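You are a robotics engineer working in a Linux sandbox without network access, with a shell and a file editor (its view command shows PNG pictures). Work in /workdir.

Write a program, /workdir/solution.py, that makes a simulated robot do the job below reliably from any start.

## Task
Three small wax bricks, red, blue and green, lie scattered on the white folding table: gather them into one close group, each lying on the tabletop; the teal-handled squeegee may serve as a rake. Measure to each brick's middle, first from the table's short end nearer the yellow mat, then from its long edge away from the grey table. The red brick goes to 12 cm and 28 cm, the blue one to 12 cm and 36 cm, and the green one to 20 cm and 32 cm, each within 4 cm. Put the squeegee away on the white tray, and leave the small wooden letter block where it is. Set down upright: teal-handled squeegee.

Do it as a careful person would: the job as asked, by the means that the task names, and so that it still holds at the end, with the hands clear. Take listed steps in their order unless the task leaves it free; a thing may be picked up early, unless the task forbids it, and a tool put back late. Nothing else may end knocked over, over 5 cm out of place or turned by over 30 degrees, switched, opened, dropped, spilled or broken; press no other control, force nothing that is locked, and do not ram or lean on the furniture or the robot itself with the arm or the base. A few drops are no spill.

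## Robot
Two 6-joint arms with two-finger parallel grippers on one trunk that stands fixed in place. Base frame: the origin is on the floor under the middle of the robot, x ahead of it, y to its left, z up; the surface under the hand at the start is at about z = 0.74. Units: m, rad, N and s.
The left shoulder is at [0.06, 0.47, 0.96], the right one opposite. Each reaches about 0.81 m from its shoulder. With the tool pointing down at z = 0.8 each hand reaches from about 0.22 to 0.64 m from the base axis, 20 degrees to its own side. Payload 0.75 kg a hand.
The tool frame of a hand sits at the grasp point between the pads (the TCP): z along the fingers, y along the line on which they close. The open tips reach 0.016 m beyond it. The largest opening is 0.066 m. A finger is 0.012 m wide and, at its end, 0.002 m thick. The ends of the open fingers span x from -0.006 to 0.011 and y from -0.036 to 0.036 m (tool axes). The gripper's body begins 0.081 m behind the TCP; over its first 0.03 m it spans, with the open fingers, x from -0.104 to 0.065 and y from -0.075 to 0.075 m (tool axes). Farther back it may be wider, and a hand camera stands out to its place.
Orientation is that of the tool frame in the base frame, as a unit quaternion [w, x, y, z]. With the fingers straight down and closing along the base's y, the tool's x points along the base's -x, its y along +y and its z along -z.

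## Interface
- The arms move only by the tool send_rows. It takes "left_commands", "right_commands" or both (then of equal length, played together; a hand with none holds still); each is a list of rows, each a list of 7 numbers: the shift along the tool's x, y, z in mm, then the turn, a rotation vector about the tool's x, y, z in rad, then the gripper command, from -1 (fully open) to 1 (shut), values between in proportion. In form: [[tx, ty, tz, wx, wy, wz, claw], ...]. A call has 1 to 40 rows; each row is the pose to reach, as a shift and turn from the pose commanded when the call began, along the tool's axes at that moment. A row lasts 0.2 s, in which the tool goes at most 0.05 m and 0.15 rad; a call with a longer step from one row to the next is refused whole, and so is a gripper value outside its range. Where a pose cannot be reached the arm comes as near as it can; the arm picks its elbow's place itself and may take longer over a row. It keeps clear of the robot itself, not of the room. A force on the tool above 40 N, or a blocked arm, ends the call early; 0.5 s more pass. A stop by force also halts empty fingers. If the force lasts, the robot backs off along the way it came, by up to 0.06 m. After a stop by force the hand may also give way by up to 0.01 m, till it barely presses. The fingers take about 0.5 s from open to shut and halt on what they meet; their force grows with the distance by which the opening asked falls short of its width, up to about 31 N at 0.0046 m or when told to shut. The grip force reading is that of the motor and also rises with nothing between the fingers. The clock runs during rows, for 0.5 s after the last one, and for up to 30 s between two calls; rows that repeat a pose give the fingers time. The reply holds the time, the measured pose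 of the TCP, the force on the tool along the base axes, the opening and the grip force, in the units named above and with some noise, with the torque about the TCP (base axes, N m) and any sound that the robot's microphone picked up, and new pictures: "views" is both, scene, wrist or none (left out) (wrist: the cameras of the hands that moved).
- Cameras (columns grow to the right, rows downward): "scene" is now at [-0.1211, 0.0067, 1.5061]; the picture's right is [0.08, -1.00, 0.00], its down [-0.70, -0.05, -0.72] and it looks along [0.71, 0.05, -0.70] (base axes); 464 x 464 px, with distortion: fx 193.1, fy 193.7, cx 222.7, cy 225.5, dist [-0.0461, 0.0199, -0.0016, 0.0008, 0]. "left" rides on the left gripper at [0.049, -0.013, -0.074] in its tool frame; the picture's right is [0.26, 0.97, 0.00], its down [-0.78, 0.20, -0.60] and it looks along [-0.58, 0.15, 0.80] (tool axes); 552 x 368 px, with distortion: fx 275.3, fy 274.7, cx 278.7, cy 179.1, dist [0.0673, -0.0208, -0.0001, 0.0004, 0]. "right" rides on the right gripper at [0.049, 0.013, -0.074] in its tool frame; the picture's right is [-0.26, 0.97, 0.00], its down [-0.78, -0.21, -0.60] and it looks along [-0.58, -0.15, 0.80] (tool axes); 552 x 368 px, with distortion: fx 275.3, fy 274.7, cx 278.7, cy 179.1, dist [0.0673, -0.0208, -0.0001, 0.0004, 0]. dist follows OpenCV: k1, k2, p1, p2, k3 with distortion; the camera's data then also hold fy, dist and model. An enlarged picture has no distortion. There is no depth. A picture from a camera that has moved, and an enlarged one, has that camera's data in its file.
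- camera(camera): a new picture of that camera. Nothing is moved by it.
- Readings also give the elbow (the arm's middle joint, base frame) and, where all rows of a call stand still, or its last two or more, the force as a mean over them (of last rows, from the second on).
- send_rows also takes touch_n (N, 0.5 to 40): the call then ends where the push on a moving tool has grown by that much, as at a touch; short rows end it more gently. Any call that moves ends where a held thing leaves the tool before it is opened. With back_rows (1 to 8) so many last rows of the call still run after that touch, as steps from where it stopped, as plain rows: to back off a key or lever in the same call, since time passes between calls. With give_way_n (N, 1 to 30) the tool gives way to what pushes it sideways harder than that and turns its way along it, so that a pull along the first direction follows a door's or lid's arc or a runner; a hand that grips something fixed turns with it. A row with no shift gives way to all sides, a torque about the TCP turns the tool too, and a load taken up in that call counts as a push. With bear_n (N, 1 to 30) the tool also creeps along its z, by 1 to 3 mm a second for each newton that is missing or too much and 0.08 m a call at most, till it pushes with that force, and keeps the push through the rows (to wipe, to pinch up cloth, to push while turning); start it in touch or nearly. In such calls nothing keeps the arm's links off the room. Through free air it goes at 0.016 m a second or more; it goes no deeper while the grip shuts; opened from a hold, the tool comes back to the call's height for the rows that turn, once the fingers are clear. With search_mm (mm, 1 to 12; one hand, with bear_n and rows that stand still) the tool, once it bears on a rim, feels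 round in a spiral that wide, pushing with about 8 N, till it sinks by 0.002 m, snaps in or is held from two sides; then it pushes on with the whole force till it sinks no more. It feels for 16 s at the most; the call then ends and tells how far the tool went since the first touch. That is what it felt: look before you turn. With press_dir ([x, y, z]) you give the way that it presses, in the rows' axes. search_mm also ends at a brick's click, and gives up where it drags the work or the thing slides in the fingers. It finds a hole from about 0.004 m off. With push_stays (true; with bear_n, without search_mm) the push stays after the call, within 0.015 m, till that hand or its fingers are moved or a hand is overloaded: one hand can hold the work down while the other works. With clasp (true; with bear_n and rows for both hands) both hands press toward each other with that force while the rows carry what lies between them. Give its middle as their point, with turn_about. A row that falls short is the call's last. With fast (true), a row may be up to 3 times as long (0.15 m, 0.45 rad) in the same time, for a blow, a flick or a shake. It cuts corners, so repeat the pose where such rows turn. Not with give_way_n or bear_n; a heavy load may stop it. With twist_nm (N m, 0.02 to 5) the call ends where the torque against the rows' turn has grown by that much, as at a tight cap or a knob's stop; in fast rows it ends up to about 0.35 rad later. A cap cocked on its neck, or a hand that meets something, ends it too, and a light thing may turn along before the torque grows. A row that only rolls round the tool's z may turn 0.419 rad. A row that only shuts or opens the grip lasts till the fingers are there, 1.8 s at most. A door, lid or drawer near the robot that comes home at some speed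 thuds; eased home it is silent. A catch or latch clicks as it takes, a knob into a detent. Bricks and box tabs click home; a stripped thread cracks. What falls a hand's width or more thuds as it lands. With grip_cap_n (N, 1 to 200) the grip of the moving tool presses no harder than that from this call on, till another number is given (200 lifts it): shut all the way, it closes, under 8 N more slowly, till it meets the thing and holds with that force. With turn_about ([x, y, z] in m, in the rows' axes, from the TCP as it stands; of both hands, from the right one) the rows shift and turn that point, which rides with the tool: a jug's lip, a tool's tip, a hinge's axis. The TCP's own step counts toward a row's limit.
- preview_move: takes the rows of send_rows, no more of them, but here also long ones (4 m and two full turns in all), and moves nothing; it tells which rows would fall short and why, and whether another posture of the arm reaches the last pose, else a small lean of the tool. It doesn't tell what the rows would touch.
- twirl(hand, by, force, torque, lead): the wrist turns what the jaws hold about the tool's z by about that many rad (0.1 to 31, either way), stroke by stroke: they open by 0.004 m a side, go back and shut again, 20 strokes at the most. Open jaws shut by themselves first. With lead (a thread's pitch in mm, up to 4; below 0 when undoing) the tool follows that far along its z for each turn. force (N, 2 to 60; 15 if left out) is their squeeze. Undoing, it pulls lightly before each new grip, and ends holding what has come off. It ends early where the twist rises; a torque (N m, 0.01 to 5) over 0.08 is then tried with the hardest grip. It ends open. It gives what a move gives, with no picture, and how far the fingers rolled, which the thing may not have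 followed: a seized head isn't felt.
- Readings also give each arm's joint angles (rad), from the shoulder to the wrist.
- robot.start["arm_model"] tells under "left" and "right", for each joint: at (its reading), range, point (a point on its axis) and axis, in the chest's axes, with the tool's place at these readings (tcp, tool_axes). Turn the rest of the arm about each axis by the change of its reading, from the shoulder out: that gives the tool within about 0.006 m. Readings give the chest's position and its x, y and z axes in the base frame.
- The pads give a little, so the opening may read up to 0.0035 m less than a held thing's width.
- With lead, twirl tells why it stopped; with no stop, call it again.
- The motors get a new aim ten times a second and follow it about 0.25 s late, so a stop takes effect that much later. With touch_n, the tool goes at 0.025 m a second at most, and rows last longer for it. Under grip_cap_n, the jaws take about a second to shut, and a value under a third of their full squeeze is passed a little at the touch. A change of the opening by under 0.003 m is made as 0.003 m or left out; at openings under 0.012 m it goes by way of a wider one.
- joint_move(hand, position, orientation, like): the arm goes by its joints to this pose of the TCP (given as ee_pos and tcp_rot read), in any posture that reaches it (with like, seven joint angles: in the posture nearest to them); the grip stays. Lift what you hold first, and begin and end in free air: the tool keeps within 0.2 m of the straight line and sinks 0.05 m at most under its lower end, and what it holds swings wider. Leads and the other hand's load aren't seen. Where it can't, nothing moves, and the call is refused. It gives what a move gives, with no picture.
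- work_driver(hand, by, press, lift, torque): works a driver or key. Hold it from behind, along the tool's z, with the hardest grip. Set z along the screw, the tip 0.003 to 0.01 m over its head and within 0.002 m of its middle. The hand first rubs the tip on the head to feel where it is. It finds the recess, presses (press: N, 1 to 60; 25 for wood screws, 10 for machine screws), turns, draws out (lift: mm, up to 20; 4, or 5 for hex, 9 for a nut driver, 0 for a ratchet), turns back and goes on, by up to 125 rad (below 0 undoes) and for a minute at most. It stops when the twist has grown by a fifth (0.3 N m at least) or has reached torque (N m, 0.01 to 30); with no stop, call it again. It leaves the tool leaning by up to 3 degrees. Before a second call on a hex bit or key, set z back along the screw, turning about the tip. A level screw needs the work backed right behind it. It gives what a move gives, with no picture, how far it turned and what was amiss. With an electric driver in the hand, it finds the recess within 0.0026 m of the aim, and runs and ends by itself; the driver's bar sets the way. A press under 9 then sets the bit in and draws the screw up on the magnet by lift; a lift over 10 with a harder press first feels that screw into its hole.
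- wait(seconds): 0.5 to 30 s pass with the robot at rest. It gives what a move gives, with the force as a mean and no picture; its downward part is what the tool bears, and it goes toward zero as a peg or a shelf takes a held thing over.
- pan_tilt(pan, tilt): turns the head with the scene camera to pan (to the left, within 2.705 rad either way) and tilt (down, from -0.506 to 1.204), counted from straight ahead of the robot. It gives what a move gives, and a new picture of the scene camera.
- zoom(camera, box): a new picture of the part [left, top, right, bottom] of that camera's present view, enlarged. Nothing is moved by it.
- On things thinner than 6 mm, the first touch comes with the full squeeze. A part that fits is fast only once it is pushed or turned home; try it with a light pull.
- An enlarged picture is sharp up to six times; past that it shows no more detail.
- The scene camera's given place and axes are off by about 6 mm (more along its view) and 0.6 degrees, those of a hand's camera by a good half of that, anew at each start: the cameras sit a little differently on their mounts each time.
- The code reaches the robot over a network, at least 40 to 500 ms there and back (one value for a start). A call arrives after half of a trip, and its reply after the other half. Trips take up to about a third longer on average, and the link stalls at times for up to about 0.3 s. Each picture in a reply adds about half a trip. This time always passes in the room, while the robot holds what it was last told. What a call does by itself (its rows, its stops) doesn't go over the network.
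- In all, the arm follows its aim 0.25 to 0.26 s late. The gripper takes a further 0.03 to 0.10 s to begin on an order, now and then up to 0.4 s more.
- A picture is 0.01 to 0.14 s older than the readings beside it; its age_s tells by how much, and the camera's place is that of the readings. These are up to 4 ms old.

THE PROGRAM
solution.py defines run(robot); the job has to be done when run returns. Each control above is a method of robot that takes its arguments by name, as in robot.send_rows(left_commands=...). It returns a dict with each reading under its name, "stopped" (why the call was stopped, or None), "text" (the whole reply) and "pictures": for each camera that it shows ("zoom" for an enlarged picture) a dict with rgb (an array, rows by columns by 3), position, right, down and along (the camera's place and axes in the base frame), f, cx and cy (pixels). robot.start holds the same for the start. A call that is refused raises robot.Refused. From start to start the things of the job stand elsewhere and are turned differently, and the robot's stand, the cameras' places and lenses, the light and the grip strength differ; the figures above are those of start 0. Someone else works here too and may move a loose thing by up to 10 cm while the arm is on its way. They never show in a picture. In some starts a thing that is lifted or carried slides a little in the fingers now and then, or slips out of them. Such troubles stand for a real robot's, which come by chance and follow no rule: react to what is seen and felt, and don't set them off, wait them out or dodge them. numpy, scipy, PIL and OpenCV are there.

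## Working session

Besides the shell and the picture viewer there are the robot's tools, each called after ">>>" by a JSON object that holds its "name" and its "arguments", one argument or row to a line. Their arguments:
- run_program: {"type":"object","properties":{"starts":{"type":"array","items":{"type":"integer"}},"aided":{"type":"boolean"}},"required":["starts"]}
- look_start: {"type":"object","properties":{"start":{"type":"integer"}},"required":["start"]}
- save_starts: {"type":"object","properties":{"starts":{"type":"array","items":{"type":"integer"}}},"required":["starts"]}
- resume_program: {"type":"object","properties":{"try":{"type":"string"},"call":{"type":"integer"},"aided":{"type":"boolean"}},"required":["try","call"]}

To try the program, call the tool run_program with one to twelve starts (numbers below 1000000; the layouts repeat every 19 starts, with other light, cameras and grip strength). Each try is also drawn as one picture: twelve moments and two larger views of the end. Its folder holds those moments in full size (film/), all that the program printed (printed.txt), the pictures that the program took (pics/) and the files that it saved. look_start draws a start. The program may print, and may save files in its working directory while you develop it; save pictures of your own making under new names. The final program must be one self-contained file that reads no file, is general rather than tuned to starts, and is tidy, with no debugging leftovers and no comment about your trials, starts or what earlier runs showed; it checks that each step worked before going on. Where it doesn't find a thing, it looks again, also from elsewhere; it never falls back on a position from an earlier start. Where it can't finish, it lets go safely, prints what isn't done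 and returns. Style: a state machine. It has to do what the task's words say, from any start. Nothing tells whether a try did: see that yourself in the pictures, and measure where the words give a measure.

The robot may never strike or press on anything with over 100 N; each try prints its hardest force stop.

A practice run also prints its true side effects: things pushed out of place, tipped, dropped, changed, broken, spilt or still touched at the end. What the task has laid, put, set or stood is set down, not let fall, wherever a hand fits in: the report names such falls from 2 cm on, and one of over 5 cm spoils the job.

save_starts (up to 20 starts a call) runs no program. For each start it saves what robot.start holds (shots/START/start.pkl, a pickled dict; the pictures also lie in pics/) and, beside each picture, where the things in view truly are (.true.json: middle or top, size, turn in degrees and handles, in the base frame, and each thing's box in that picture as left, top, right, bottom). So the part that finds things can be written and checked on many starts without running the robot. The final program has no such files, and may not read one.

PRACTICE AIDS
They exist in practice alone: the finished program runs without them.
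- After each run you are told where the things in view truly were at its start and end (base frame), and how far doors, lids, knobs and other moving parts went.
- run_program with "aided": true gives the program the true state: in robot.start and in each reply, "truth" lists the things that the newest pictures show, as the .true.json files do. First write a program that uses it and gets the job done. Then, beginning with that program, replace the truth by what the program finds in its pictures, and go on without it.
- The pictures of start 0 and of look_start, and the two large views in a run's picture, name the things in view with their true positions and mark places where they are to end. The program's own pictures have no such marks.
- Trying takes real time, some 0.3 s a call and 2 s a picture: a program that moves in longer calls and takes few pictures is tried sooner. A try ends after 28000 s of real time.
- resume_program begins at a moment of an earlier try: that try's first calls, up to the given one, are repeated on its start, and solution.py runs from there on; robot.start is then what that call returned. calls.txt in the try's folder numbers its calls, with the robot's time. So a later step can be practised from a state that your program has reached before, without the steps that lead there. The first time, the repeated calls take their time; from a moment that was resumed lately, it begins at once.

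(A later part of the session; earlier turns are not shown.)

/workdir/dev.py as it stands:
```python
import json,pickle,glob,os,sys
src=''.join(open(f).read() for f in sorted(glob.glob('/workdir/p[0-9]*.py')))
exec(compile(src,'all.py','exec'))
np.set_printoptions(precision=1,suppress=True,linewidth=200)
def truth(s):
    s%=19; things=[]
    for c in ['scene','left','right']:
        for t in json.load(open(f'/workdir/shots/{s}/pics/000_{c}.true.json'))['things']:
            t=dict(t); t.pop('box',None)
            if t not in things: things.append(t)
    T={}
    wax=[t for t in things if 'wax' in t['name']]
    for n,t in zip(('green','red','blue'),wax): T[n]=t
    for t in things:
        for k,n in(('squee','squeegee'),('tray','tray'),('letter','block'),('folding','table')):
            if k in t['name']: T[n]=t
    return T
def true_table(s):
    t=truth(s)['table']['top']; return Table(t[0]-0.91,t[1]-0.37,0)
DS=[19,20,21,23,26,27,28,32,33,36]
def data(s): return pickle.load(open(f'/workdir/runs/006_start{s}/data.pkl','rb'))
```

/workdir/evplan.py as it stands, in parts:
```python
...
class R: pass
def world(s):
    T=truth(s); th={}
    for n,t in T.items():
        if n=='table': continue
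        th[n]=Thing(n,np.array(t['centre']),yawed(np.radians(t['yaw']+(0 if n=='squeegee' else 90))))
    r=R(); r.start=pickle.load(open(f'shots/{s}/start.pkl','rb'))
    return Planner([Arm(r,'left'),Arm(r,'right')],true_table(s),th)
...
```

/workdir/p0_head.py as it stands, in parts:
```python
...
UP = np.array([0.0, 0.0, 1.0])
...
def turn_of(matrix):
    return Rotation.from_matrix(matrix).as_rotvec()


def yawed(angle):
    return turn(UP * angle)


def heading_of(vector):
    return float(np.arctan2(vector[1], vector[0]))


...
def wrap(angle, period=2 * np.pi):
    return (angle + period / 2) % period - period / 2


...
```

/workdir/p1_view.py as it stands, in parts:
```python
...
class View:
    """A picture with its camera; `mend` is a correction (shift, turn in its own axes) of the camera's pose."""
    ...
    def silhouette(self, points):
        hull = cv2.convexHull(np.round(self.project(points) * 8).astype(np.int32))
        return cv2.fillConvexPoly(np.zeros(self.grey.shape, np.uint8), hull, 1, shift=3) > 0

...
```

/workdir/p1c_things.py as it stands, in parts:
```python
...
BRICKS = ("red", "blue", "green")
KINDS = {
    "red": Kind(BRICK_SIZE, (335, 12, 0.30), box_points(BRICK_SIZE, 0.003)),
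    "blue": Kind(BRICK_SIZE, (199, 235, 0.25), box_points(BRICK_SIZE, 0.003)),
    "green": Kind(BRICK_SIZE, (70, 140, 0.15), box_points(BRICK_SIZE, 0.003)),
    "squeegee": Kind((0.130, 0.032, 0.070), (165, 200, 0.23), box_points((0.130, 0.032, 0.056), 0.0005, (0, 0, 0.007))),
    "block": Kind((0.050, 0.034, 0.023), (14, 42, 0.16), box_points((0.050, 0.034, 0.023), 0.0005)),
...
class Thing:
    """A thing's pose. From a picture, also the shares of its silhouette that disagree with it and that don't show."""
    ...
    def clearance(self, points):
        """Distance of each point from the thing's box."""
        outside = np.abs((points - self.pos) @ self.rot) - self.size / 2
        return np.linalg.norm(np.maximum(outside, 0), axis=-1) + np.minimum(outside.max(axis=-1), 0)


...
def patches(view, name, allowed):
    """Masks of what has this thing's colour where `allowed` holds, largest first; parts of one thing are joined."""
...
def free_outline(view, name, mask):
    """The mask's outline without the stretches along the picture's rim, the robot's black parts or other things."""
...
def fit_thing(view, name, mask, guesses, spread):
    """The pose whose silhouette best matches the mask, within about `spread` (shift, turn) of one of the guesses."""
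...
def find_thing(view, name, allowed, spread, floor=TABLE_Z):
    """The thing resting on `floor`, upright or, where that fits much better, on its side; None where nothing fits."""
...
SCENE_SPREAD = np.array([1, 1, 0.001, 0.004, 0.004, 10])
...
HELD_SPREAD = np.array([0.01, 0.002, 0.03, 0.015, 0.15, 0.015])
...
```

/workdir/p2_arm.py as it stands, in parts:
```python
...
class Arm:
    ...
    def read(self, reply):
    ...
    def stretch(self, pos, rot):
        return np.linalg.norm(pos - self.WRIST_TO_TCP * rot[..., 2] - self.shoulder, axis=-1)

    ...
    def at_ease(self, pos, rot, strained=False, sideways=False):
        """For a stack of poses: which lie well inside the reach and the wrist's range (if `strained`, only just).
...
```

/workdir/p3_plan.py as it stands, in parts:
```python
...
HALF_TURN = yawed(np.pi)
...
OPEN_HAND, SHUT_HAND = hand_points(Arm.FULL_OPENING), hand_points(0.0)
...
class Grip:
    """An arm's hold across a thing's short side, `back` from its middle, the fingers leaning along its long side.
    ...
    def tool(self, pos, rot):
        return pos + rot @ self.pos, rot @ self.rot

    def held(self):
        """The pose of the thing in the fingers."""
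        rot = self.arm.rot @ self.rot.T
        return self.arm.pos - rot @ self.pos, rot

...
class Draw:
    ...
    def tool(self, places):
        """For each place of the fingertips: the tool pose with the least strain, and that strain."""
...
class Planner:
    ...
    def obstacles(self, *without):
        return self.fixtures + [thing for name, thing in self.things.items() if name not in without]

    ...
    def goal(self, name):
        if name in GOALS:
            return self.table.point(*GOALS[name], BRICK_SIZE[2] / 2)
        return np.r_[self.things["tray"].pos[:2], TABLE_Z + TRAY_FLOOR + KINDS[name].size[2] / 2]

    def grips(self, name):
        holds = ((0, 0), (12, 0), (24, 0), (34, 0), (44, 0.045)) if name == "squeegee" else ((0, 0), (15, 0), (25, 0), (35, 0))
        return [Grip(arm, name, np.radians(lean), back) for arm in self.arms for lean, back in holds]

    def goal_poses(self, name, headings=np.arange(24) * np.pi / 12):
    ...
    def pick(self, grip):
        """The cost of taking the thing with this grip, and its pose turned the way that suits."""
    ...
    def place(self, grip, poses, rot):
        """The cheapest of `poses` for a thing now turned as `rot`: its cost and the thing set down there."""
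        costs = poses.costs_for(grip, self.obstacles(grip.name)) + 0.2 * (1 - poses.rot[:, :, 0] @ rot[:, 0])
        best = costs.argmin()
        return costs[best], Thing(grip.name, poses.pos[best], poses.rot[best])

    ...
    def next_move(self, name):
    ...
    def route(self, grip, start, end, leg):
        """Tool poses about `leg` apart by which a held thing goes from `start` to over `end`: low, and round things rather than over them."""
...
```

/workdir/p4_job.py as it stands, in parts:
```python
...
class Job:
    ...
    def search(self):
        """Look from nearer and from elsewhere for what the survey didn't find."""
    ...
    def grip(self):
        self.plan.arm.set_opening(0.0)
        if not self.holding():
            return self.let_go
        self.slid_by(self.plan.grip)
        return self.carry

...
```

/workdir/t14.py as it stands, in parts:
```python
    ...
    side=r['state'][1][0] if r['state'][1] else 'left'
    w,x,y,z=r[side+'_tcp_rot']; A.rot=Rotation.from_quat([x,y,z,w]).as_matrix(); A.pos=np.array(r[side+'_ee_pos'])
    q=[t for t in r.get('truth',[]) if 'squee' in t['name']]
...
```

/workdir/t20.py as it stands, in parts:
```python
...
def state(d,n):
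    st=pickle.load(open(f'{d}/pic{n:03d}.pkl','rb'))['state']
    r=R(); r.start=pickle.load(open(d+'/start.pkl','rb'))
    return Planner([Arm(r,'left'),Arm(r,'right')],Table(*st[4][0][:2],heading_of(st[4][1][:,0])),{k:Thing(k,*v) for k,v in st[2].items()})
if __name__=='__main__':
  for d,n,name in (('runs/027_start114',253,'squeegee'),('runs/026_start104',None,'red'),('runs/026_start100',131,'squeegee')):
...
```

```bash
cd /workdir; cat > held.py <<'E'
import glob,re,sys
for f in sorted(sum([glob.glob(f'runs/{p}*/log.txt') for p in sys.argv[1:]],[])):
    cur=None;out=[]
    for l in open(f):
        if 'PLAN' in l:
            m=re.search(r'carry (\w+) lean (\d+).*?(RAKE)? ?\d* squeegee \[',l)
            cur=[m.group(1)[0],m.group(2),[]] if m else None
            if cur: out.append(cur)
        m=re.search(r'#(\d+) (held|SLID) (-?\d+) grip \[(.*)\]',l)
        if m and cur: cur[2].append((int(m.group(1)),int(m.group(3)),m.group(4)))
    for s,lean,h in out:
        if not h: continue
        fails=sum(a[2]==b[2] for a,b in zip(h,h[1:]))
        if lean!='0' : print(f[5:-8],s,lean,'#%d'%h[0][0],'first',h[0][1],'fails',fails,'/',len(h)-1,[x[1] for x in h[1:]])
E
python held.py 026 027 028 029 032
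```

```text
026_start100 r 12 #100 first 1 fails 0 / 1 [33]
026_start100 r 12 #158 first 0 fails 0 / 8 [-1, 0, 0, 0, 0, 0, 0, 0]
026_start100 l 34 #203 first 0 fails 0 / 7 [0, -1, 1, 0, 0, 0, 1]
026_start101 r 12 #113 first -2 fails 0 / 11 [0, 0, 0, 0, 1, 0, 0, 0, 0, 0, 0]
026_start101 l 24 #167 first 0 fails 0 / 5 [0, 0, 0, 0, 3]
026_start102 l 24 #166 first -2 fails 0 / 8 [-1, 0, 0, 0, 0, 0, -1, 1]
026_start103 r 24 #123 first -2 fails 0 / 12 [0, 0, 0, 0, 0, 0, 0, 0, 0, 0, 0, 0]
026_start104 r 24 #123 first -4 fails 0 / 8 [1, -1, 0, 0, 0, 0, 0, 1]
026_start104 l 24 #168 first -5 fails 0 / 7 [0, 0, 0, 0, 0, 0, 0]
026_start105 l 24 #144 first -1 fails 0 / 11 [0, 0, 0, 0, 1, 0, 0, 0, 0, 0, -1]
026_start106 l 12 #172 first -2 fails 0 / 8 [0, 0, 0, 0, 0, 0, 0, 1]
026_start107 r 12 #132 first 0 fails 0 / 10 [0, 0, 0, 0, 0, 1, 0, 0, 0, 0]
026_start107 l 12 #182 first -1 fails 0 / 8 [1, 0, 0, 0, 0, 0, 0, 0]
026_start108 l 24 #198 first -2 fails 0 / 7 [1, 1, 0, 0, 0, 0, -1]
026_start109 r 24 #106 first -1 fails 0 / 12 [0, 0, 0, 0, 0, 0, 0, 0, 0, 0, 0, 0]
026_start109 l 24 #160 first 0 fails 0 / 6 [0, 0, 0, 1, 0, 0]
026_start98 r 12 #109 first -2 fails 0 / 11 [0, 0, 0, 0, 0, 0, 0, 0, 0, 0, 0]
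026_start98 l 24 #162 first 0 fails 0 / 8 [0, 0, 0, 0, 0, 0, 0, 0]
026_start99 l 24 #186 first -3 fails 0 / 13 [0, 0, 0, 0, 0, 0, 0, 0, 0, 0, 0, 0, 0]
027_start110 r 24 #153 first -4 fails 4 / 10 [0, 0, 0, 0, 0, 0, 0, 0, 0, 0]
027_start111 l 24 #163 first 0 fails 0 / 7 [-1, 2, 0, 0, 0, 0, 0]
027_start112 r 12 #120 first -3 fails 0 / 11 [0, 1, 0, -1, 0, 0, 0, 4, 0, 0, 0]
027_start112 l 24 #172 first -1 fails 0 / 8 [0, 0, 0, 0, 0, 0, 0, 0]
027_start113 r 24 #146 first 0 fails 0 / 1 [41]
027_start113 r 24 #217 first 0 fails 6 / 7 [-2, 0, 0, 0, 0, 0, 0]
027_start114 l 24 #272 first 1 fails 0 / 8 [-1, 1, 1, 0, 0, 5, 0, 0]
027_start115 r 24 #143 first 1 fails 1 / 8 [0, 0, 0, 0, 0, 0, 0, 0]
027_start115 l 24 #189 first -2 fails 0 / 8 [0, 1, -2, 0, 1, -1, 0, 0]
027_start116 r 12 #172 first 0 fails 0 / 13 [0, 0, 0, 0, 0, 0, 0, 0, 0, 0, 0, 0, 0]
027_start116 l 24 #228 first 1 fails 0 / 6 [0, 0, 0, 0, 0, 0]
027_start117 r 12 #112 first -1 fails 0 / 12 [-1, 1, 0, 0, 0, 0, 0, 0, 1, -1, 0, 0]
027_start117 l 24 #166 first 3 fails 0 / 8 [-1, 1, 0, 0, 0, 0, 0, 0]
027_start118 l 24 #162 first -3 fails 0 / 12 [-1, 1, 0, 0, 0, 0, 0, 0, 0, 0, 0, 0]
027_start119 r 12 #142 first 1 fails 0 / 10 [-1, 1, 0, 0, 0, 2, 1, 0, 0, 0]
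027_start119 l 34 #192 first 0 fails 0 / 6 [-1, 1, 0, 5, 0, 1]
027_start120 r 12 #115 first -3 fails 0 / 13 [0, 1, 1, 0, 0, 0, 0, 0, 0, 0, 0, 0, 0]
027_start120 l 24 #170 first 1 fails 0 / 7 [0, 0, 0, 0, 0, 0, 0]
027_start121 l 24 #151 first 0 fails 0 / 8 [0, 1, 0, 1, -1, 1, -1, 1]
028_start122 r 24 #112 first -1 fails 0 / 12 [-1, 1, 0, 0, -1, 1, 0, -1, 1, 1, 0, 0]
028_start123 r 24 #155 first -6 fails 1 / 8 [-1, 1, 0, 0, 0, -1, 0, 0]
028_start123 l 24 #201 first -4 fails 0 / 7 [0, 1, -1, 0, 1, 0, 0]
028_start124 r 12 #130 first -3 fails 0 / 6 [0, 0, 0, 0, 0, 1]
028_start124 l 24 #170 first -2 fails 0 / 10 [-1, 1, 0, -1, 0, 26, 0, 0, 0, 0]
028_start124 l 24 #219 first -2 fails 0 / 7 [-1, 1, 0, 0, 0, 0, 0]
028_start125 l 24 #211 first -1 fails 0 / 8 [0, 0, 0, 2, 0, 0, 0, 0]
028_start126 r 12 #127 first 0 fails 0 / 10 [-1, 0, 0, 0, 0, 0, 4, 1, 0, 0]
028_start126 l 12 #178 first -1 fails 0 / 8 [0, 0, 0, 0, 0, 0, 0, 0]
028_start127 l 12 #253 first 1 fails 0 / 6 [0, 1, 0, 0, 0, 0]
028_start128 r 24 #141 first -3 fails 0 / 12 [0, 0, 0, 0, 0, 0, 0, -1, 0, 0, 0, 1]
028_start128 l 24 #195 first 0 fails 0 / 6 [0, 1, 0, 0, 0, 0]
028_start129 r 24 #173 first -6 fails 4 / 8 [0, 0, 0, 0, 0, 0, 0, 0]
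028_start130 l 24 #172 first -3 fails 0 / 7 [0, 0, 0, 0, 0, 0, 0]
028_start131 l 24 #178 first -1 fails 0 / 8 [0, 0, 0, 0, 0, 0, 0, 0]
028_start132 r 12 #132 first 1 fails 1 / 11 [0, 0, 0, 0, 0, 0, 0, 0, 0, 0, 1]
028_start133 l 24 #207 first -2 fails 2 / 8 [0, 0, 0, 0, 0, 0, 0, 0]
029_start1 r 24 #166 first 1 fails 0 / 8 [0, 0, 0, 1, 0, -1, 0, 0]
029_start1 l 24 #212 first -5 fails 0 / 8 [0, 0, 0, 0, 4, 0, 0, 0]
029_start11 l 12 #253 first -3 fails 0 / 8 [0, 1, 0, 0, 0, 0, 0, 0]
029_start5 r 12 #130 first -2 fails 0 / 8 [0, 0, 0, 0, -1, 0, 0, 1]
029_start5 l 24 #176 first -4 fails 0 / 6 [0, 1, 0, -1, 0, 0]
032_start215 l 24 #159 first 10 fails 5 / 6 [-1, 0, 0, 0, 0, 0]
032_start215 l 12 #195 first -4 fails 0 / 0 []
```

```bash
cd /workdir; cat p1_view.py | sed -n 1,140p; cat pk.py; head -30 evplan.py
```

```text
# -------------------------------------------------------------------- vision

class View:
    """A picture with its camera; `mend` is a correction (shift, turn in its own axes) of the camera's pose."""

    def __init__(self, picture, mend=None):
        self.given_pos = np.array(picture["position"], float)
        self.given_rot = Rotation.from_matrix(np.column_stack([picture["right"], picture["down"], picture["along"]])).as_matrix()
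        self.correct(np.zeros(6) if mend is None else mend)
        self.focal = np.array([picture["f"], picture.get("fy", picture["f"])], float)
        self.centre = np.array([picture["cx"], picture["cy"]], float)
        self.dist = np.array(picture.get("dist", np.zeros(5)), float)
        rgb = cv2.GaussianBlur(picture["rgb"].astype(np.float32), (0, 0), 0.6)
        self.size = np.array(rgb.shape[1::-1])
        some = rgb[::4, ::4].reshape(-1, 3)
        pale = some[np.ptp(some, axis=1) < 0.25 * some.max(axis=1) + 1]
        light = pale.mean(axis=1)
        self.rgb = rgb / np.median(pale[light >= np.percentile(light, 75)], axis=0).astype(np.float32)
        self.hue, self.saturation, self.value = cv2.split(cv2.cvtColor(self.rgb, cv2.COLOR_RGB2HSV))
        self.grey = self.rgb.mean(axis=2)

    def correct(self, mend):
        self.pos = self.given_pos + mend[:3]
        self.rot = self.given_rot @ turn(mend[3:])

    def project(self, points):
        local = (np.asarray(points) - self.pos) @ self.rot
        flat = local[..., :2] / np.maximum(local[..., 2:], 1e-3)
        square = np.minimum((flat ** 2).sum(axis=-1, keepdims=True), 3.0)
        return flat * (1 + self.dist[0] * square + self.dist[1] * square ** 2) * self.focal + self.centre

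    def straighten(self, pixels):
        """Pixels as they would lie without distortion, counted from the picture's centre."""
        flat = seen = (np.asarray(pixels, float) - self.centre) / self.focal
        for _ in range(5):
            square = (flat ** 2).sum(axis=-1, keepdims=True)
            flat = seen / (1 + self.dist[0] * square + self.dist[1] * square ** 2)
        return flat * self.focal

    def on_plane(self, pixels, height):
        flat = self.straighten(pixels) / self.focal
        return self.along_rays(np.concatenate([flat, np.ones_like(flat[..., :1])], axis=-1), height)

    def along_rays(self, rays, height):
        """Where rays, given in the camera's axes, come down to `height`."""
        rays = rays @ self.rot.T
        return self.pos + rays * (height - self.pos[2]) / np.minimum(rays[..., 2:], -1e-3)

    def sample(self, layer, points):
        """The layer's values at a grid of points in the room; nan outside the picture."""
        pixels = self.project(points).astype(np.float32)
        return cv2.remap(layer.astype(np.float32), pixels[..., 0], pixels[..., 1], cv2.INTER_LINEAR,
                         borderMode=cv2.BORDER_CONSTANT, borderValue=np.nan)

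    def coloured(self, colour):
        low, high, saturation = colour
        return ((self.hue - low) % 360 < (high - low) % 360) & (self.saturation > saturation) & (self.value > 0.14)

    def silhouette(self, points):
        hull = cv2.convexHull(np.round(self.project(points) * 8).astype(np.int32))
        return cv2.fillConvexPoly(np.zeros(self.grey.shape, np.uint8), hull, 1, shift=3) > 0

    def box_round(self, points):
        pixels = self.project(points)
        return [int(v) for v in np.clip(np.r_[pixels.min(axis=0), pixels.max(axis=0)], 0, np.tile(self.size - 1, 2))]


class Table:
    """The white table. Places on it count from its near short end and from its right long edge."""

    LENGTH, WIDTH = 1.80, 0.74

    def __init__(self, x, y, yaw):
        self.corner, self.rot = np.array([x, y, TABLE_Z]), yawed(yaw)

    def point(self, along, across, height=0.0):
        return self.corner + np.stack(np.broadcast_arrays(along, across, height), axis=-1) @ self.rot.T

    def patch(self, first, last):
        """The corners of a stretch of the table, with a margin at its sides."""
        return self.point(np.array([first, first, last, last]), np.array([-0.05, self.WIDTH + 0.05] * 2))

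    def measure(self, points):
        return (np.asarray(points) - self.corner) @ self.rot
import sys,pickle,cv2,numpy as np,glob
# pk.py dir cols scale n n n ... : montage of saved pictures
d,cols,sc=sys.argv[1],int(sys.argv[2]),float(sys.argv[3]); L=[]
for n in sys.argv[4:]:
    dd=d
    if ':' in n: dd,n=n.split(':'); dd=glob.glob(f'runs/*_start{dd}')[-1] if dd.isdigit() else dd
    r=pickle.load(open(f'{dd}/pic{int(n):03d}.pkl','rb'))
    for k,p in r['pictures'].items():
        c=np.zeros((464,552,3),np.uint8); i=p['rgb'][...,::-1]; c[:i.shape[0],:i.shape[1]]=i
        c=cv2.resize(c,None,fx=sc,fy=sc,interpolation=cv2.INTER_AREA); cv2.putText(c,f"{dd.split('start')[-1]}:{n} {r['state'][0] if r.get('state') else ''}",(3,14),0,0.5,(255,0,255),1); L.append(c)
while len(L)%cols: L.append(np.zeros_like(L[0]))
cv2.imwrite('my/a.png',np.vstack([np.hstack(L[i:i+cols]) for i in range(0,len(L),cols)]))
exec(open('dev.py').read())
import time
class R: pass
def world(s):
    T=truth(s); th={}
    for n,t in T.items():
        if n=='table': continue
        th[n]=Thing(n,np.array(t['centre']),yawed(np.radians(t['yaw']+(0 if n=='squeegee' else 90))))
    r=R(); r.start=pickle.load(open(f'shots/{s}/start.pkl','rb'))
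    return Planner([Arm(r,'left'),Arm(r,'right')],true_table(s),th)
def simulate(P):
    o=''
    for n in BRICKS+('squeegee',):
        o+=f' |{n[0]}:'
        for k in range(5):
            p=P.next_move(n)
            if p is None: o+=' NONE'; break
            if isinstance(p,Draw):
                rot=p.aim_at(p.thing)[1]
                o+=f' d{p.arm.side[0]}{np.degrees(np.arccos(-rot[2,2])):.0f}/{np.linalg.norm(p.shift)*100:.0f}[{p.cost:.1f}]'
                P.things[n]=Thing(n,p.thing.pos+p.shift,p.thing.rot)
            else:
                a=p.grip.tool(p.thing.pos,p.thing.rot); b=p.grip.tool(p.target.pos,p.target.rot); rt=P.route(p.grip,a,b,1)
                L=rt and sum(flat_distance(x[0],y[0]) for x,y in zip(rt,rt[1:]))-flat_distance(a[0],b[0])
                o+=f' {p.arm.side[0].upper()}{np.degrees(p.grip.lean):.0f}[{p.cost:.1f}]'+(f'^{(rt[0][0][2]-a[0][2])*100:.0f}'+(f'+{L*100:.0f}' if L>.005 else '') if rt else '^NOROUTE')
                P.things[n]=p.target
            e=flat_distance(P.things[n].pos,P.goal(n))
            if e<0.025:
                o+=f'(off{e*1000:.0f})' if e>.001 else ''; break
    return o
```

```bash
cd /workdir; cat dev.py; cat > t21.py <<'E'
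exec(open('dev.py').read())
import json
from PIL import Image
np.set_printoptions(precision=3,suppress=True)
def load(d,n):
    r=pickle.load(open(f'{d}/pic{n:03d}.pkl','rb')); side=r['state'][1][0]
    w,x,y,z=r[side+'_tcp_rot']
    return r['pictures'][side], np.array(r[side+'_ee_pos']), Rotation.from_quat([x,y,z,w]).as_matrix()
class A: side='x'
def show(pic,apos,arot,lean,label):
    a=A(); a.pos,a.rot=apos,arot
    g=Grip(a,'squeegee',np.radians(lean)); pos,rot=g.held(); v=View(pic)
    m=patches(v,'squeegee',lambda p:True)
    gs=[(pos-dd*UP,rot) for dd in (0,.015,.03,.045)]
    f=fit_thing(v,'squeegee',m[0],gs,HELD_SPREAD)
    im=np.ascontiguousarray(pic['rgb'][...,::-1]); im=np.clip(im*1.6,0,255).astype(np.uint8)
    def cont(mask,c): cv2.drawContours(im,cv2.findContours(mask.astype(np.uint8),cv2.RETR_LIST,cv2.CHAIN_APPROX_NONE)[0],-1,c,1)
    cont(m[0],(0,255,255)); S=KINDS['squeegee'].shape
    cont(v.silhouette(S@rot.T+pos),(255,255,255))
    if f:
        cont(v.silhouette(S@f.rot.T+f.pos),(0,0,255))
        print(label,'misfit %.2f'%f.misfit,'grip',1000*f.rot.T@(apos-f.pos),'nominal',1000*g.pos,'turn',np.degrees(turn_of(rot.T@f.rot)))
    o,_=free_outline(v,'squeegee',m[0])
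    cv2.putText(im,label,(3,14),0,0.5,(255,0,255),1)
    return im
if __name__=='__main__':
    L=[]
    for d,n in (('032_start215',159),('032_start215',165),('027_start110',159),('027_start113',221),('028_start129',173),('028_start129',181),('028_start133',207),('028_start131',178)):
        L.append(show(*load('runs/'+d,n),24,f'{d}:{n}'))
    cv2.imwrite('my/a.png',np.vstack([np.hstack(L[i:i+3]) if len(L[i:i+3])==3 else np.hstack(L[i:i+3]+[L[0]*0]*(3-len(L[i:i+3]))) for i in range(0,len(L),3)]))
E
python t21.py
```

```text
import json,pickle,glob,os,sys
src=''.join(open(f).read() for f in sorted(glob.glob('/workdir/p[0-9]*.py')))
exec(compile(src,'all.py','exec'))
np.set_printoptions(precision=1,suppress=True,linewidth=200)
def truth(s):
    s%=19; things=[]
    for c in ['scene','left','right']:
        for t in json.load(open(f'/workdir/shots/{s}/pics/000_{c}.true.json'))['things']:
            t=dict(t); t.pop('box',None)
            if t not in things: things.append(t)
    T={}
    wax=[t for t in things if 'wax' in t['name']]
    for n,t in zip(('green','red','blue'),wax): T[n]=t
    for t in things:
        for k,n in(('squee','squeegee'),('tray','tray'),('letter','block'),('folding','table')):
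            if k in t['name']: T[n]=t
    return T
def true_table(s):
    t=truth(s)['table']['top']; return Table(t[0]-0.91,t[1]-0.37,0)
DS=[19,20,21,23,26,27,28,32,33,36]
def data(s): return pickle.load(open(f'/workdir/runs/006_start{s}/data.pkl','rb'))
032_start215:159 misfit 0.09 grip [-1.682 -0.411 23.592] nominal [-0.97   0.    13.797] turn [-0.182 18.165 -0.371]
032_start215:165 misfit 0.41 grip [-1.364 -1.294  7.901] nominal [-0.97   0.    13.797] turn [-0.042  2.455 -0.347]
027_start110:159 misfit 0.04 grip [-5.895  4.577 10.393] nominal [-0.97   0.    13.797] turn [-0.005 -0.922 -0.442]
027_start113:221 misfit 0.22 grip [-2.2   -1.465 13.789] nominal [-0.97   0.    13.797] turn [-0.133  2.105 -0.488]
028_start129:173 misfit 0.04 grip [-4.062 -1.832  7.774] nominal [-0.97   0.    13.797] turn [-0.189 -0.667 -0.072]
028_start129:181 misfit 0.12 grip [-3.921 -1.61   7.91 ] nominal [-0.97   0.    13.797] turn [-0.1   -0.758 -0.132]
028_start133:207 misfit 0.13 grip [-2.088  5.129 11.549] nominal [-0.97   0.    13.797] turn [ 0.363 -7.596  1.405]
028_start131:178 misfit 0.01 grip [ 1.356  0.455 12.622] nominal [-0.97   0.    13.797] turn [ 0.294 -1.048 -0.426]
```

View /workdir/my/a.png

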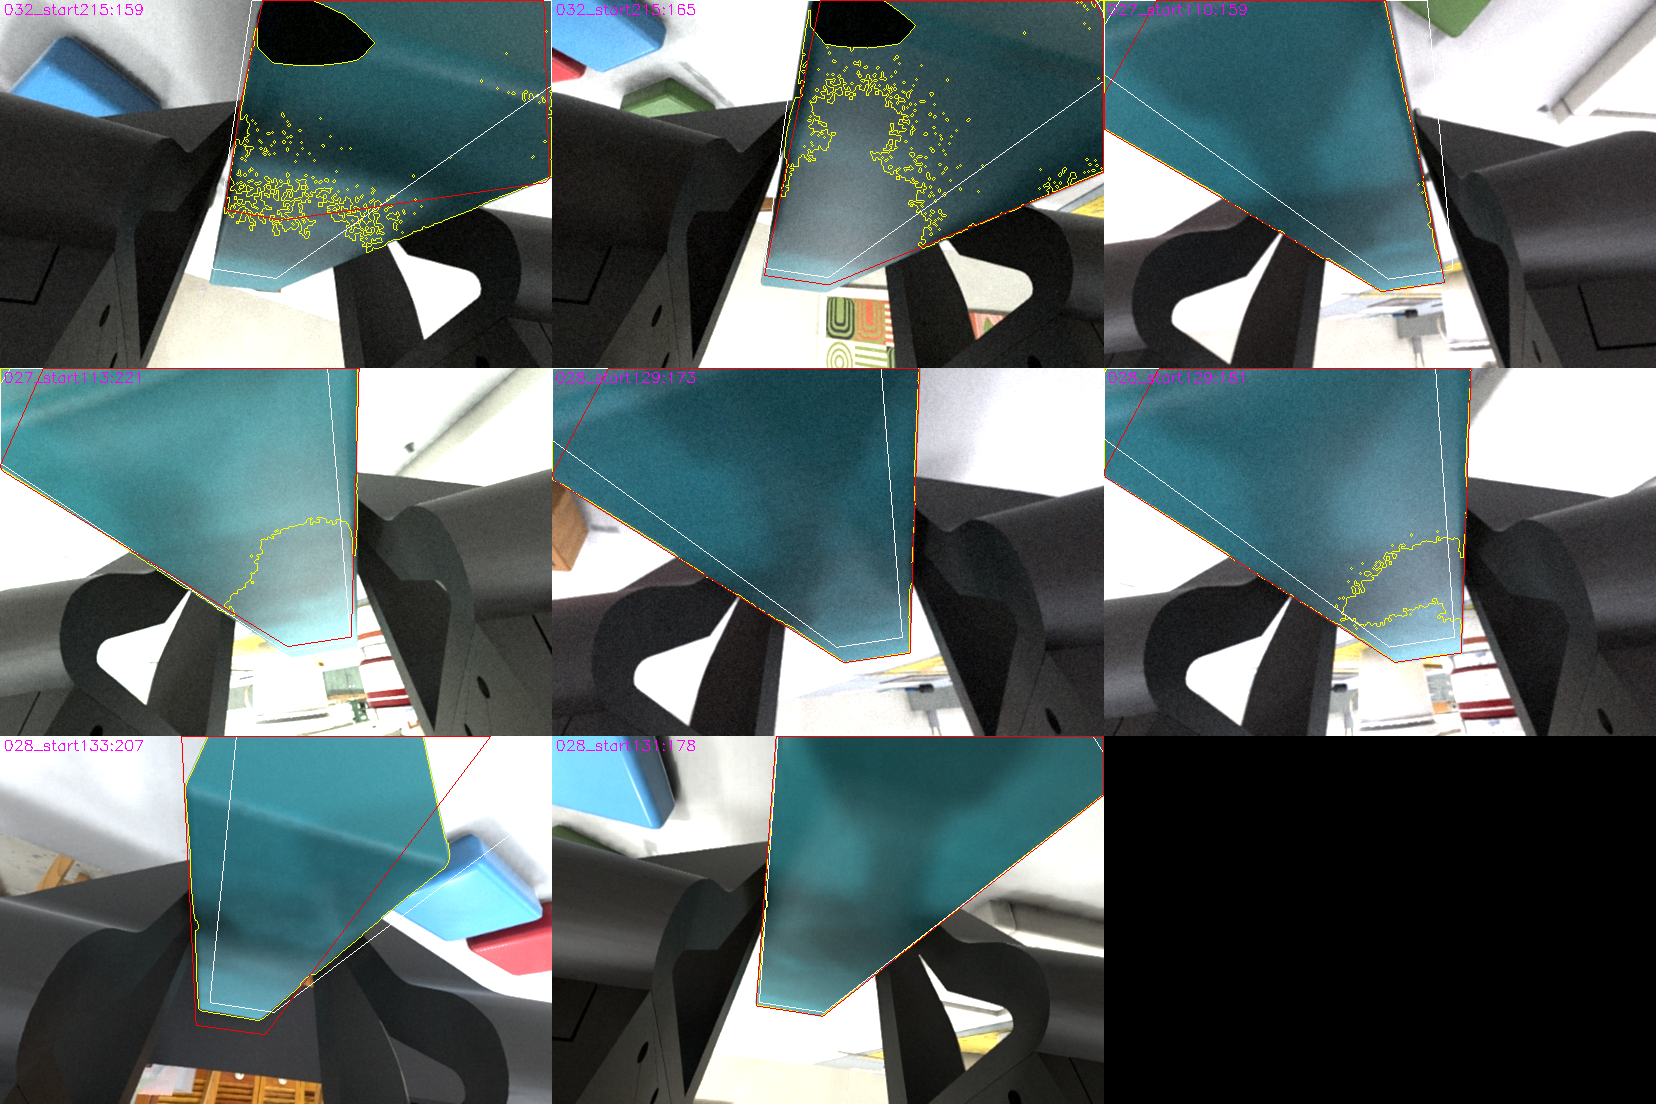

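```bash
cd /workdir; cat > t22.py <<'E'
exec(open('t20.py').read().split("if __name__")[0])
import json
from PIL import Image
P=state('runs/032_start215',149)
mend=pickle.load(open('runs/032_start215/pic149.pkl','rb'))['state'][3]
def pic(d,n):
    f=glob.glob(f'{d}/pics/{n:03d}_*.png')[0]; j=json.load(open(f[:-4]+'.json')); j['rgb']=np.array(Image.open(f).convert('RGB')); return j
print({k:v for k,v in pic('runs/031_start215',268).items() if k!='rgb'})
for n in (207,232,268):
    v=View(pic('runs/031_start215',n),mend)
    t=find_thing(v,'squeegee',lambda p:True,SCENE_SPREAD); print(n,t.pos,np.degrees(t.heading),t.misfit)
    P.things['squeegee']=t
    for g in P.grips('squeegee'):
        c,th=P.pick(g)
        rots=np.array([t.rot,t.rot@HALF_TURN]); pos,rot=g.tool(np.array([t.pos]*2),rots)
        print('  ',g.key,'%.1f'%c,'%.1f'%P.place(g,P.goal_poses('squeegee'),th.rot)[0],g.arm.at_ease(pos,rot,sideways=g.back>0),g.arm.stretch(pos,rot),[ (o.name[:4],round(1000*clearance(OPEN_HAND,pos,rot,[o]).max())) for o in P.obstacles('squeegee') if clearance(OPEN_HAND,pos,rot,[o]).max()<0.025])
    p=P.next_move('squeegee'); print('  ->',p.grip.key,p.cost,p.final,p.target.pos)
E
python t22.py
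```

```text
{'position': [-0.1278, 0.0001, 1.4955], 'right': [0.0002, -1.0, 0.0], 'down': [-0.7833, -0.0002, -0.6217], 'along': [0.6217, 0.0001, -0.7833], 'f': 446.4, 'cx': 177.4, 'cy': 251.7, 'age_s': 0.032}
207 [ 0.372 -0.03   0.775] 136.6277587459349 0.08930669800235018
   ('squeegee', 'left', np.float64(0.0)) inf 1.5 [False False] [0.587 0.592] []
   ('squeegee', 'left', np.float64(0.2)) 0.1 0.9 [False  True] [0.629 0.55 ] []
   ('squeegee', 'left', np.float64(0.4)) 0.3 0.5 [False  True] [0.669 0.51 ] []
   ('squeegee', 'left', np.float64(0.6)) 0.5 inf [False  True] [0.7  0.48] []
   ('squeegee', 'left', np.float64(0.8)) 7.7 9.2 [False  True] [0.772 0.411] []
   ('squeegee', 'right', np.float64(0.0)) 0.1 inf [ True  True] [0.54  0.539] []
   ('squeegee', 'right', np.float64(0.2)) 0.2 inf [ True  True] [0.535 0.546] []
   ('squeegee', 'right', np.float64(0.4)) 0.3 inf [ True  True] [0.534 0.557] []
   ('squeegee', 'right', np.float64(0.6)) 0.6 1.6 [ True  True] [0.535 0.566] []
   ('squeegee', 'right', np.float64(0.8)) 8.1 9.3 [ True False] [0.546 0.595] []
  -> ('squeegee', 'left', np.float64(0.4)) 0.7238827579033054 True [0.35  0.123 0.787]
232 [ 0.378 -0.028  0.775] 135.94916879794346 0.11352941176470588
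   ('squeegee', 'left', np.float64(0.0)) inf 1.5 [False False] [0.588 0.593] []
   ('squeegee', 'left', np.float64(0.2)) 0.1 0.9 [False  True] [0.63  0.551] []
   ('squeegee', 'left', np.float64(0.4)) 0.3 0.5 [False  True] [0.671 0.511] []
   ('squeegee', 'left', np.float64(0.6)) 0.5 inf [False  True] [0.702 0.48 ] []
   ('squeegee', 'left', np.float64(0.8)) 7.6 9.2 [False  True] [0.774 0.411] []
   ('squeegee', 'right', np.float64(0.0)) 0.1 inf [ True  True] [0.545 0.544] []
   ('squeegee', 'right', np.float64(0.2)) 0.2 inf [ True  True] [0.54  0.552] []
   ('squeegee', 'right', np.float64(0.4)) 0.3 inf [ True  True] [0.539 0.562] []
   ('squeegee', 'right', np.float64(0.6)) 0.6 1.6 [ True  True] [0.54  0.572] []
   ('squeegee', 'right', np.float64(0.8)) 7.7 9.3 [ True False] [0.55  0.602] []
  -> ('squeegee', 'left', np.float64(0.4)) 0.7235402680386037 True [0.35  0.123 0.787]
268 [ 0.375 -0.019  0.775] 142.01822304559306 0.08213429256594725
   ('squeegee', 'left', np.float64(0.0)) inf 1.5 [False False] [0.579 0.584] []
   ('squeegee', 'left', np.float64(0.2)) 0.1 0.9 [False  True] [0.62  0.543] []
   ('squeegee', 'left', np.float64(0.4)) 0.3 0.5 [False  True] [0.66  0.505] []
   ('squeegee', 'left', np.float64(0.6)) 0.5 inf [False  True] [0.69  0.475] []
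   ('squeegee', 'left', np.float64(0.8)) 8.0 9.2 [False  True] [0.761 0.409] []
   ('squeegee', 'right', np.float64(0.0)) 0.1 inf [ True  True] [0.55 0.55] []
   ('squeegee', 'right', np.float64(0.2)) 0.2 inf [ True  True] [0.55  0.554] []
   ('squeegee', 'right', np.float64(0.4)) 0.4 inf [ True  True] [0.552 0.561] []
   ('squeegee', 'right', np.float64(0.6)) 0.8 1.6 [ True  True] [0.556 0.568] []
   ('squeegee', 'right', np.float64(0.8)) 8.5 9.3 [ True False] [0.572 0.591] []
  -> ('squeegee', 'left', np.float64(0.4)) 0.725568875393822 True [0.35  0.123 0.787]
```

```bash
cd /workdir; cat >> t22.py <<'E'
P.failures[('squeegee','left',0.4)]+=1; P.failures[('squeegee','left',0.2)]+=1
p=P.next_move('squeegee'); g=p.grip; print('  ->',p.grip.key,p.cost,p.final,p.target.pos,np.degrees(p.thing.heading),np.degrees(p.target.heading))
a=g.tool(p.thing.pos,p.thing.rot); b=g.tool(p.target.pos,p.target.rot); rt=P.route(g,a,b,0.04)
for x,r in [a]+rt+[b]:
    R_=r@g.rot.T; c=x-R_@g.pos
    print(x,c,'tilt %.1f'%np.degrees(np.arccos(R_[2,2])),'hd %.0f'%np.degrees(heading_of(R_[:,0])))
exec(open('t21.py').read().split("if __name__")[0].split("np.set_printoptions(precision=3,suppress=True)")[1])
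L=[]
for n,lean,side in ((221,24,'l'),(246,12,'l'),(249,12,'l'),(282,34,'r'),(284,34,'r'),(289,34,'r')):
    q=pic('runs/031_start215',n); v=View(q)
    s=-1 if side=='l' else 1
    cam=np.array([[0.26*-s,0.97,0],[-0.78,-0.2*s,-0.6],[-0.58,-0.15*s,0.8]]).T; cam=Rotation.from_matrix(cam).as_matrix()
    arot=v.rot@cam.T; apos=v.pos-arot@[0.049,0.013*s,-0.074]
    print(n,apos,'lean %.0f'%np.degrees(np.arccos(-arot[2,2])))
    L.append(show(q,apos,arot,lean,str(n)))
cv2.imwrite('my/a.png',np.vstack([np.hstack(L[:3]),np.hstack(L[3:])]))
E
python t22.py | tail -26
```

```text
   ('squeegee', 'right', np.float64(0.4)) 0.4 inf [ True  True] [0.552 0.561] []
   ('squeegee', 'right', np.float64(0.6)) 0.8 1.6 [ True  True] [0.556 0.568] []
   ('squeegee', 'right', np.float64(0.8)) 8.5 9.3 [ True False] [0.572 0.591] []
  -> ('squeegee', 'left', np.float64(0.4)) 0.725568875393822 True [0.35  0.123 0.787]
  -> ('squeegee', 'right', np.float64(0.6)) 2.444049999708861 True [0.35  0.123 0.787] 142.01822304559306 27.170422581544187
[ 0.377 -0.02   0.793] [ 0.375 -0.019  0.775] tilt 0.0 hd 142
[ 0.377 -0.02   0.832] [ 0.375 -0.019  0.814] tilt 0.0 hd 142
[0.371 0.008 0.844] [0.37  0.005 0.827] tilt 17.3 hd 121
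[0.368 0.021 0.85 ] [0.367 0.016 0.832] tilt 23.0 hd 109
[0.359 0.054 0.852] [0.359 0.048 0.835] tilt 26.7 hd 74
[0.351 0.086 0.843] [0.351 0.083 0.825] tilt 16.2 hd 45
[0.35  0.095 0.84 ] [0.351 0.092 0.822] tilt 12.7 hd 40
[0.348 0.121 0.832] [0.35  0.122 0.814] tilt 0.0 hd 27
[0.348 0.122 0.805] [0.35  0.123 0.787] tilt 0.0 hd 27
221 [ 0.388 -0.014  0.77 ] lean 21
221 misfit 0.16 grip [-6.679 -1.106 32.703] nominal [-0.97   0.    13.797] turn [-0.922 30.093 -0.965]
246 [ 0.39  -0.011  0.768] lean 8
246 misfit 0.03 grip [-4.572 -0.995  2.491] nominal [0.782 0.    8.581] turn [-0.24   1.039 -0.214]
249 [ 0.388 -0.008  0.804] lean 8
249 misfit 0.01 grip [-1.662 -0.19  38.995] nominal [0.782 0.    8.581] turn [ 0.109  0.758 -0.638]
282 [ 0.382 -0.019  0.778] lean 30
282 misfit 0.07 grip [-2.642  0.122 11.382] nominal [-2.401  0.    17.866] turn [0.362 0.48  0.013]
284 [ 0.381 -0.019  0.823] lean 30
284 misfit 0.05 grip [-2.629 -0.126 11.298] nominal [-2.401  0.    17.866] turn [0.241 0.322 0.308]
289 [0.373 0.019 0.85 ] lean 9
289 misfit 0.02 grip [-2.764  0.371 11.069] nominal [-2.401  0.    17.866] turn [ 0.101  0.174 -0.165]
```

View /workdir/my/a.png

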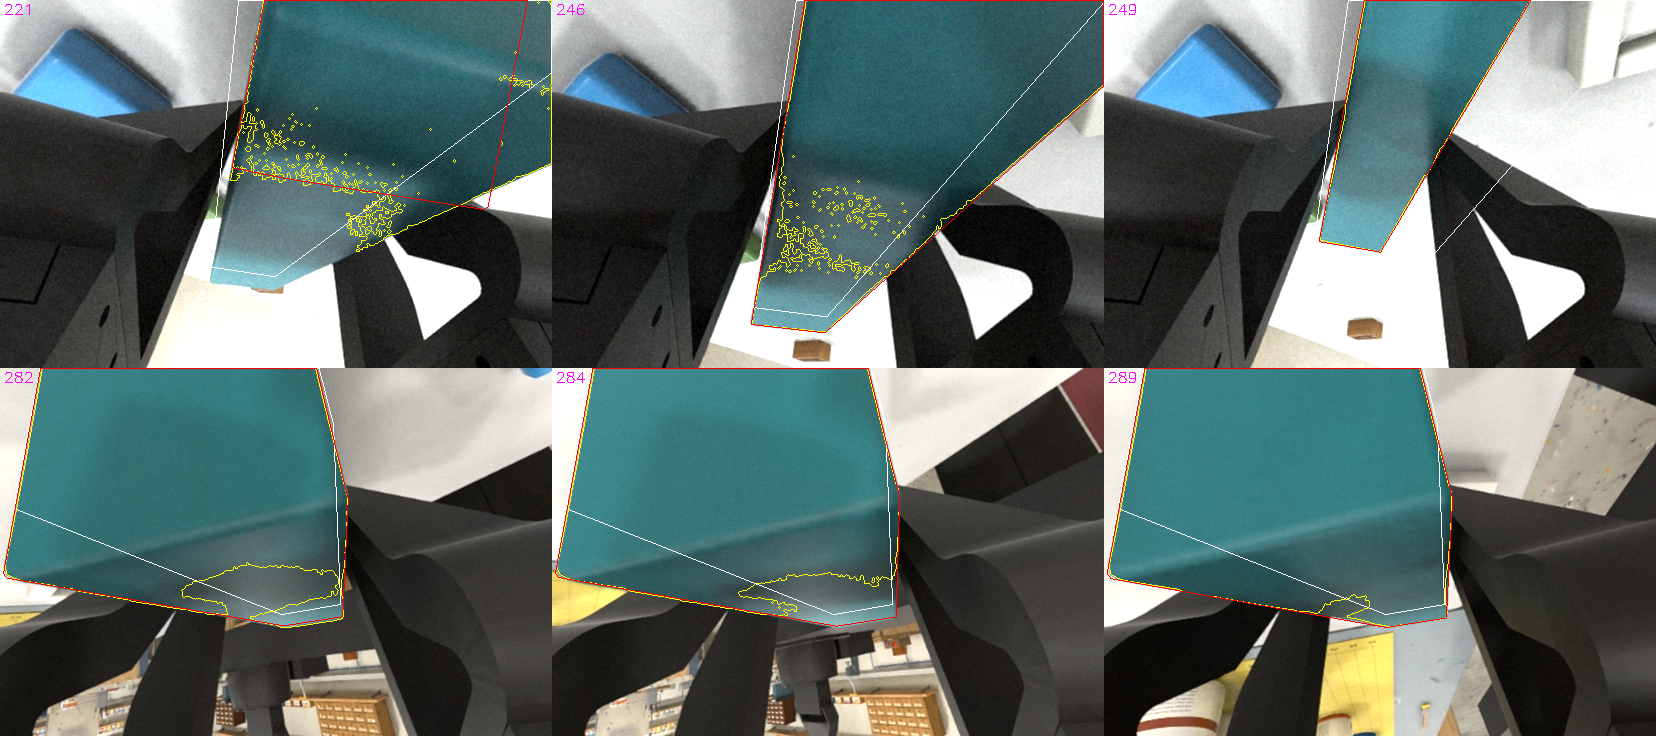

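```bash
cd /workdir; cat > t23.py <<'E'
exec(open('evplan.py').read().split("def simulate")[0])
def tilts(P,p):
    g=p.grip; a=g.tool(p.thing.pos,p.thing.rot); b=g.tool(p.target.pos,p.target.rot); rt=P.route(g,a,b,0.04)
    if not rt: return 'NOROUTE' if rt is None else 'short'
    Rs=[r@g.rot.T for x,r in rt]
    return '%s%.0f turn %.0f roll %.0f pitch %.0f lift %.0f n%d'%(g.arm.side[0],np.degrees(g.lean),np.degrees(wrap(p.target.heading-p.thing.heading)),np.degrees(max(abs(R[2,1]) for R in Rs)),np.degrees(max(abs(R[2,0]) for R in Rs)),1000*(max(x[2] for x,r in rt)-a[0][2]),len(rt))
if __name__=='__main__':
  for s in range(19):
    P=world(s)
    for n in BRICKS: P.things[n]=Thing(n,P.goal(n),yawed(np.pi/2))
    o=f'{s}: '
    for k in range(3):
        p=P.next_move('squeegee'); o+=' | '+tilts(P,p); P.things['squeegee']=p.target
        if p.final: break
    print(o)
E
time python t23.py; sed -n 1,60p p0_head.py
```

```text
0:  | r12 turn 8 roll 0 pitch 1 lift 39 n12 | l0 turn -101 roll 0 pitch 0 lift 34 n6
1:  | r12 turn 89 roll 1 pitch 3 lift 34 n6 | l24 turn 98 roll 3 pitch 9 lift 44 n10
2:  | r12 turn 42 roll 0 pitch 0 lift 34 n13 | l24 turn 50 roll 0 pitch 2 lift 39 n6
3:  | r12 turn 72 roll 0 pitch 0 lift 34 n11 | l24 turn 47 roll 0 pitch 1 lift 39 n8
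4:  | r12 turn 56 roll 0 pitch 0 lift 34 n7 | l12 turn 19 roll 0 pitch 0 lift 34 n12
5:  | r12 turn -28 roll 0 pitch 1 lift 34 n8 | l24 turn -6 roll 0 pitch 0 lift 34 n7
6:  | r12 turn 38 roll 0 pitch 1 lift 39 n11 | l24 turn -20 roll 0 pitch 1 lift 39 n6
7:  | r0 turn 4 roll 0 pitch 0 lift 34 n12 | l24 turn 71 roll 0 pitch 3 lift 39 n7
8:  | r0 turn -25 roll 0 pitch 0 lift 34 n11 | l24 turn -20 roll 0 pitch 0 lift 34 n7
9:  | r24 turn 26 roll 1 pitch 1 lift 34 n8 | l24 turn -57 roll 1 pitch 5 lift 40 n7
10:  | r0 turn 67 roll 0 pitch 0 lift 34 n7 | l24 turn 95 roll 1 pitch 6 lift 40 n11
11:  | r0 turn 31 roll 0 pitch 0 lift 34 n13 | l24 turn 24 roll 0 pitch 0 lift 34 n8
12:  | r12 turn -52 roll 2 pitch 3 lift 39 n11 | l12 turn -6 roll 0 pitch 0 lift 34 n8
13:  | r0 turn 86 roll 0 pitch 0 lift 34 n11 | l24 turn 23 roll 0 pitch 0 lift 34 n7
14:  | r24 turn 8 roll 1 pitch 0 lift 34 n12 | l24 turn 37 roll 0 pitch 1 lift 34 n6
15:  | r0 turn 29 roll 0 pitch 0 lift 34 n10 | r24 turn 21 roll 0 pitch 0 lift 34 n10
16:  | r0 turn -64 roll 0 pitch 0 lift 34 n11 | l24 turn 11 roll 0 pitch 0 lift 34 n7
17:  | r12 turn 70 roll 0 pitch 0 lift 34 n12 | l12 turn 15 roll 0 pitch 0 lift 34 n8
18:  | r0 turn 11 roll 0 pitch 0 lift 34 n10 | r24 turn 2 roll 0 pitch 0 lift 34 n8
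"""Gather the three wax bricks at their places on the white table and stand the squeegee on the tray.

The scene camera measures the table and the things on it; a hand's camera steers the last stretch of each approach.
A brick is carried where it can be gripped, slid with the fingertips where it can only be touched, and raked in with
the squeegee where it lies farther still. The states (see Job):

    find_table -> survey (-> search) -> choose -> finish
    choose -> reach -> grip -> carry -> set_down (-> rake -> carry | -> centre) -> let_go -> survey
    choose -> touch -> slide -> survey

A step that fails leads back to survey.
"""
from collections import Counter
from itertools import product

import cv2
import numpy as np
from scipy.optimize import least_squares
from scipy.spatial.transform import Rotation

UP = np.array([0.0, 0.0, 1.0])
TABLE_Z = 0.74


# ------------------------------------------------------------------ geometry

def turn(vector):
    return Rotation.from_rotvec(vector).as_matrix()


def turn_of(matrix):
    return Rotation.from_matrix(matrix).as_rotvec()


def yawed(angle):
    return turn(UP * angle)


def heading_of(vector):
    return float(np.arctan2(vector[1], vector[0]))


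def towards(angle):
    return np.array([np.cos(angle), np.sin(angle), 0.0])


def wrap(angle, period=2 * np.pi):
    return (angle + period / 2) % period - period / 2


def tool_axes(heading, lean=0.0):
    """Fingers down and leaning along `heading`, the way the hand's camera looks."""
    return yawed(heading) @ turn([0.0, np.pi - lean, 0.0])


def flat_distance(a, b):
    return float(np.hypot(a[0] - b[0], a[1] - b[1]))
real	0m16.146s
user	0m15.945s
sys	0m0.282s
```

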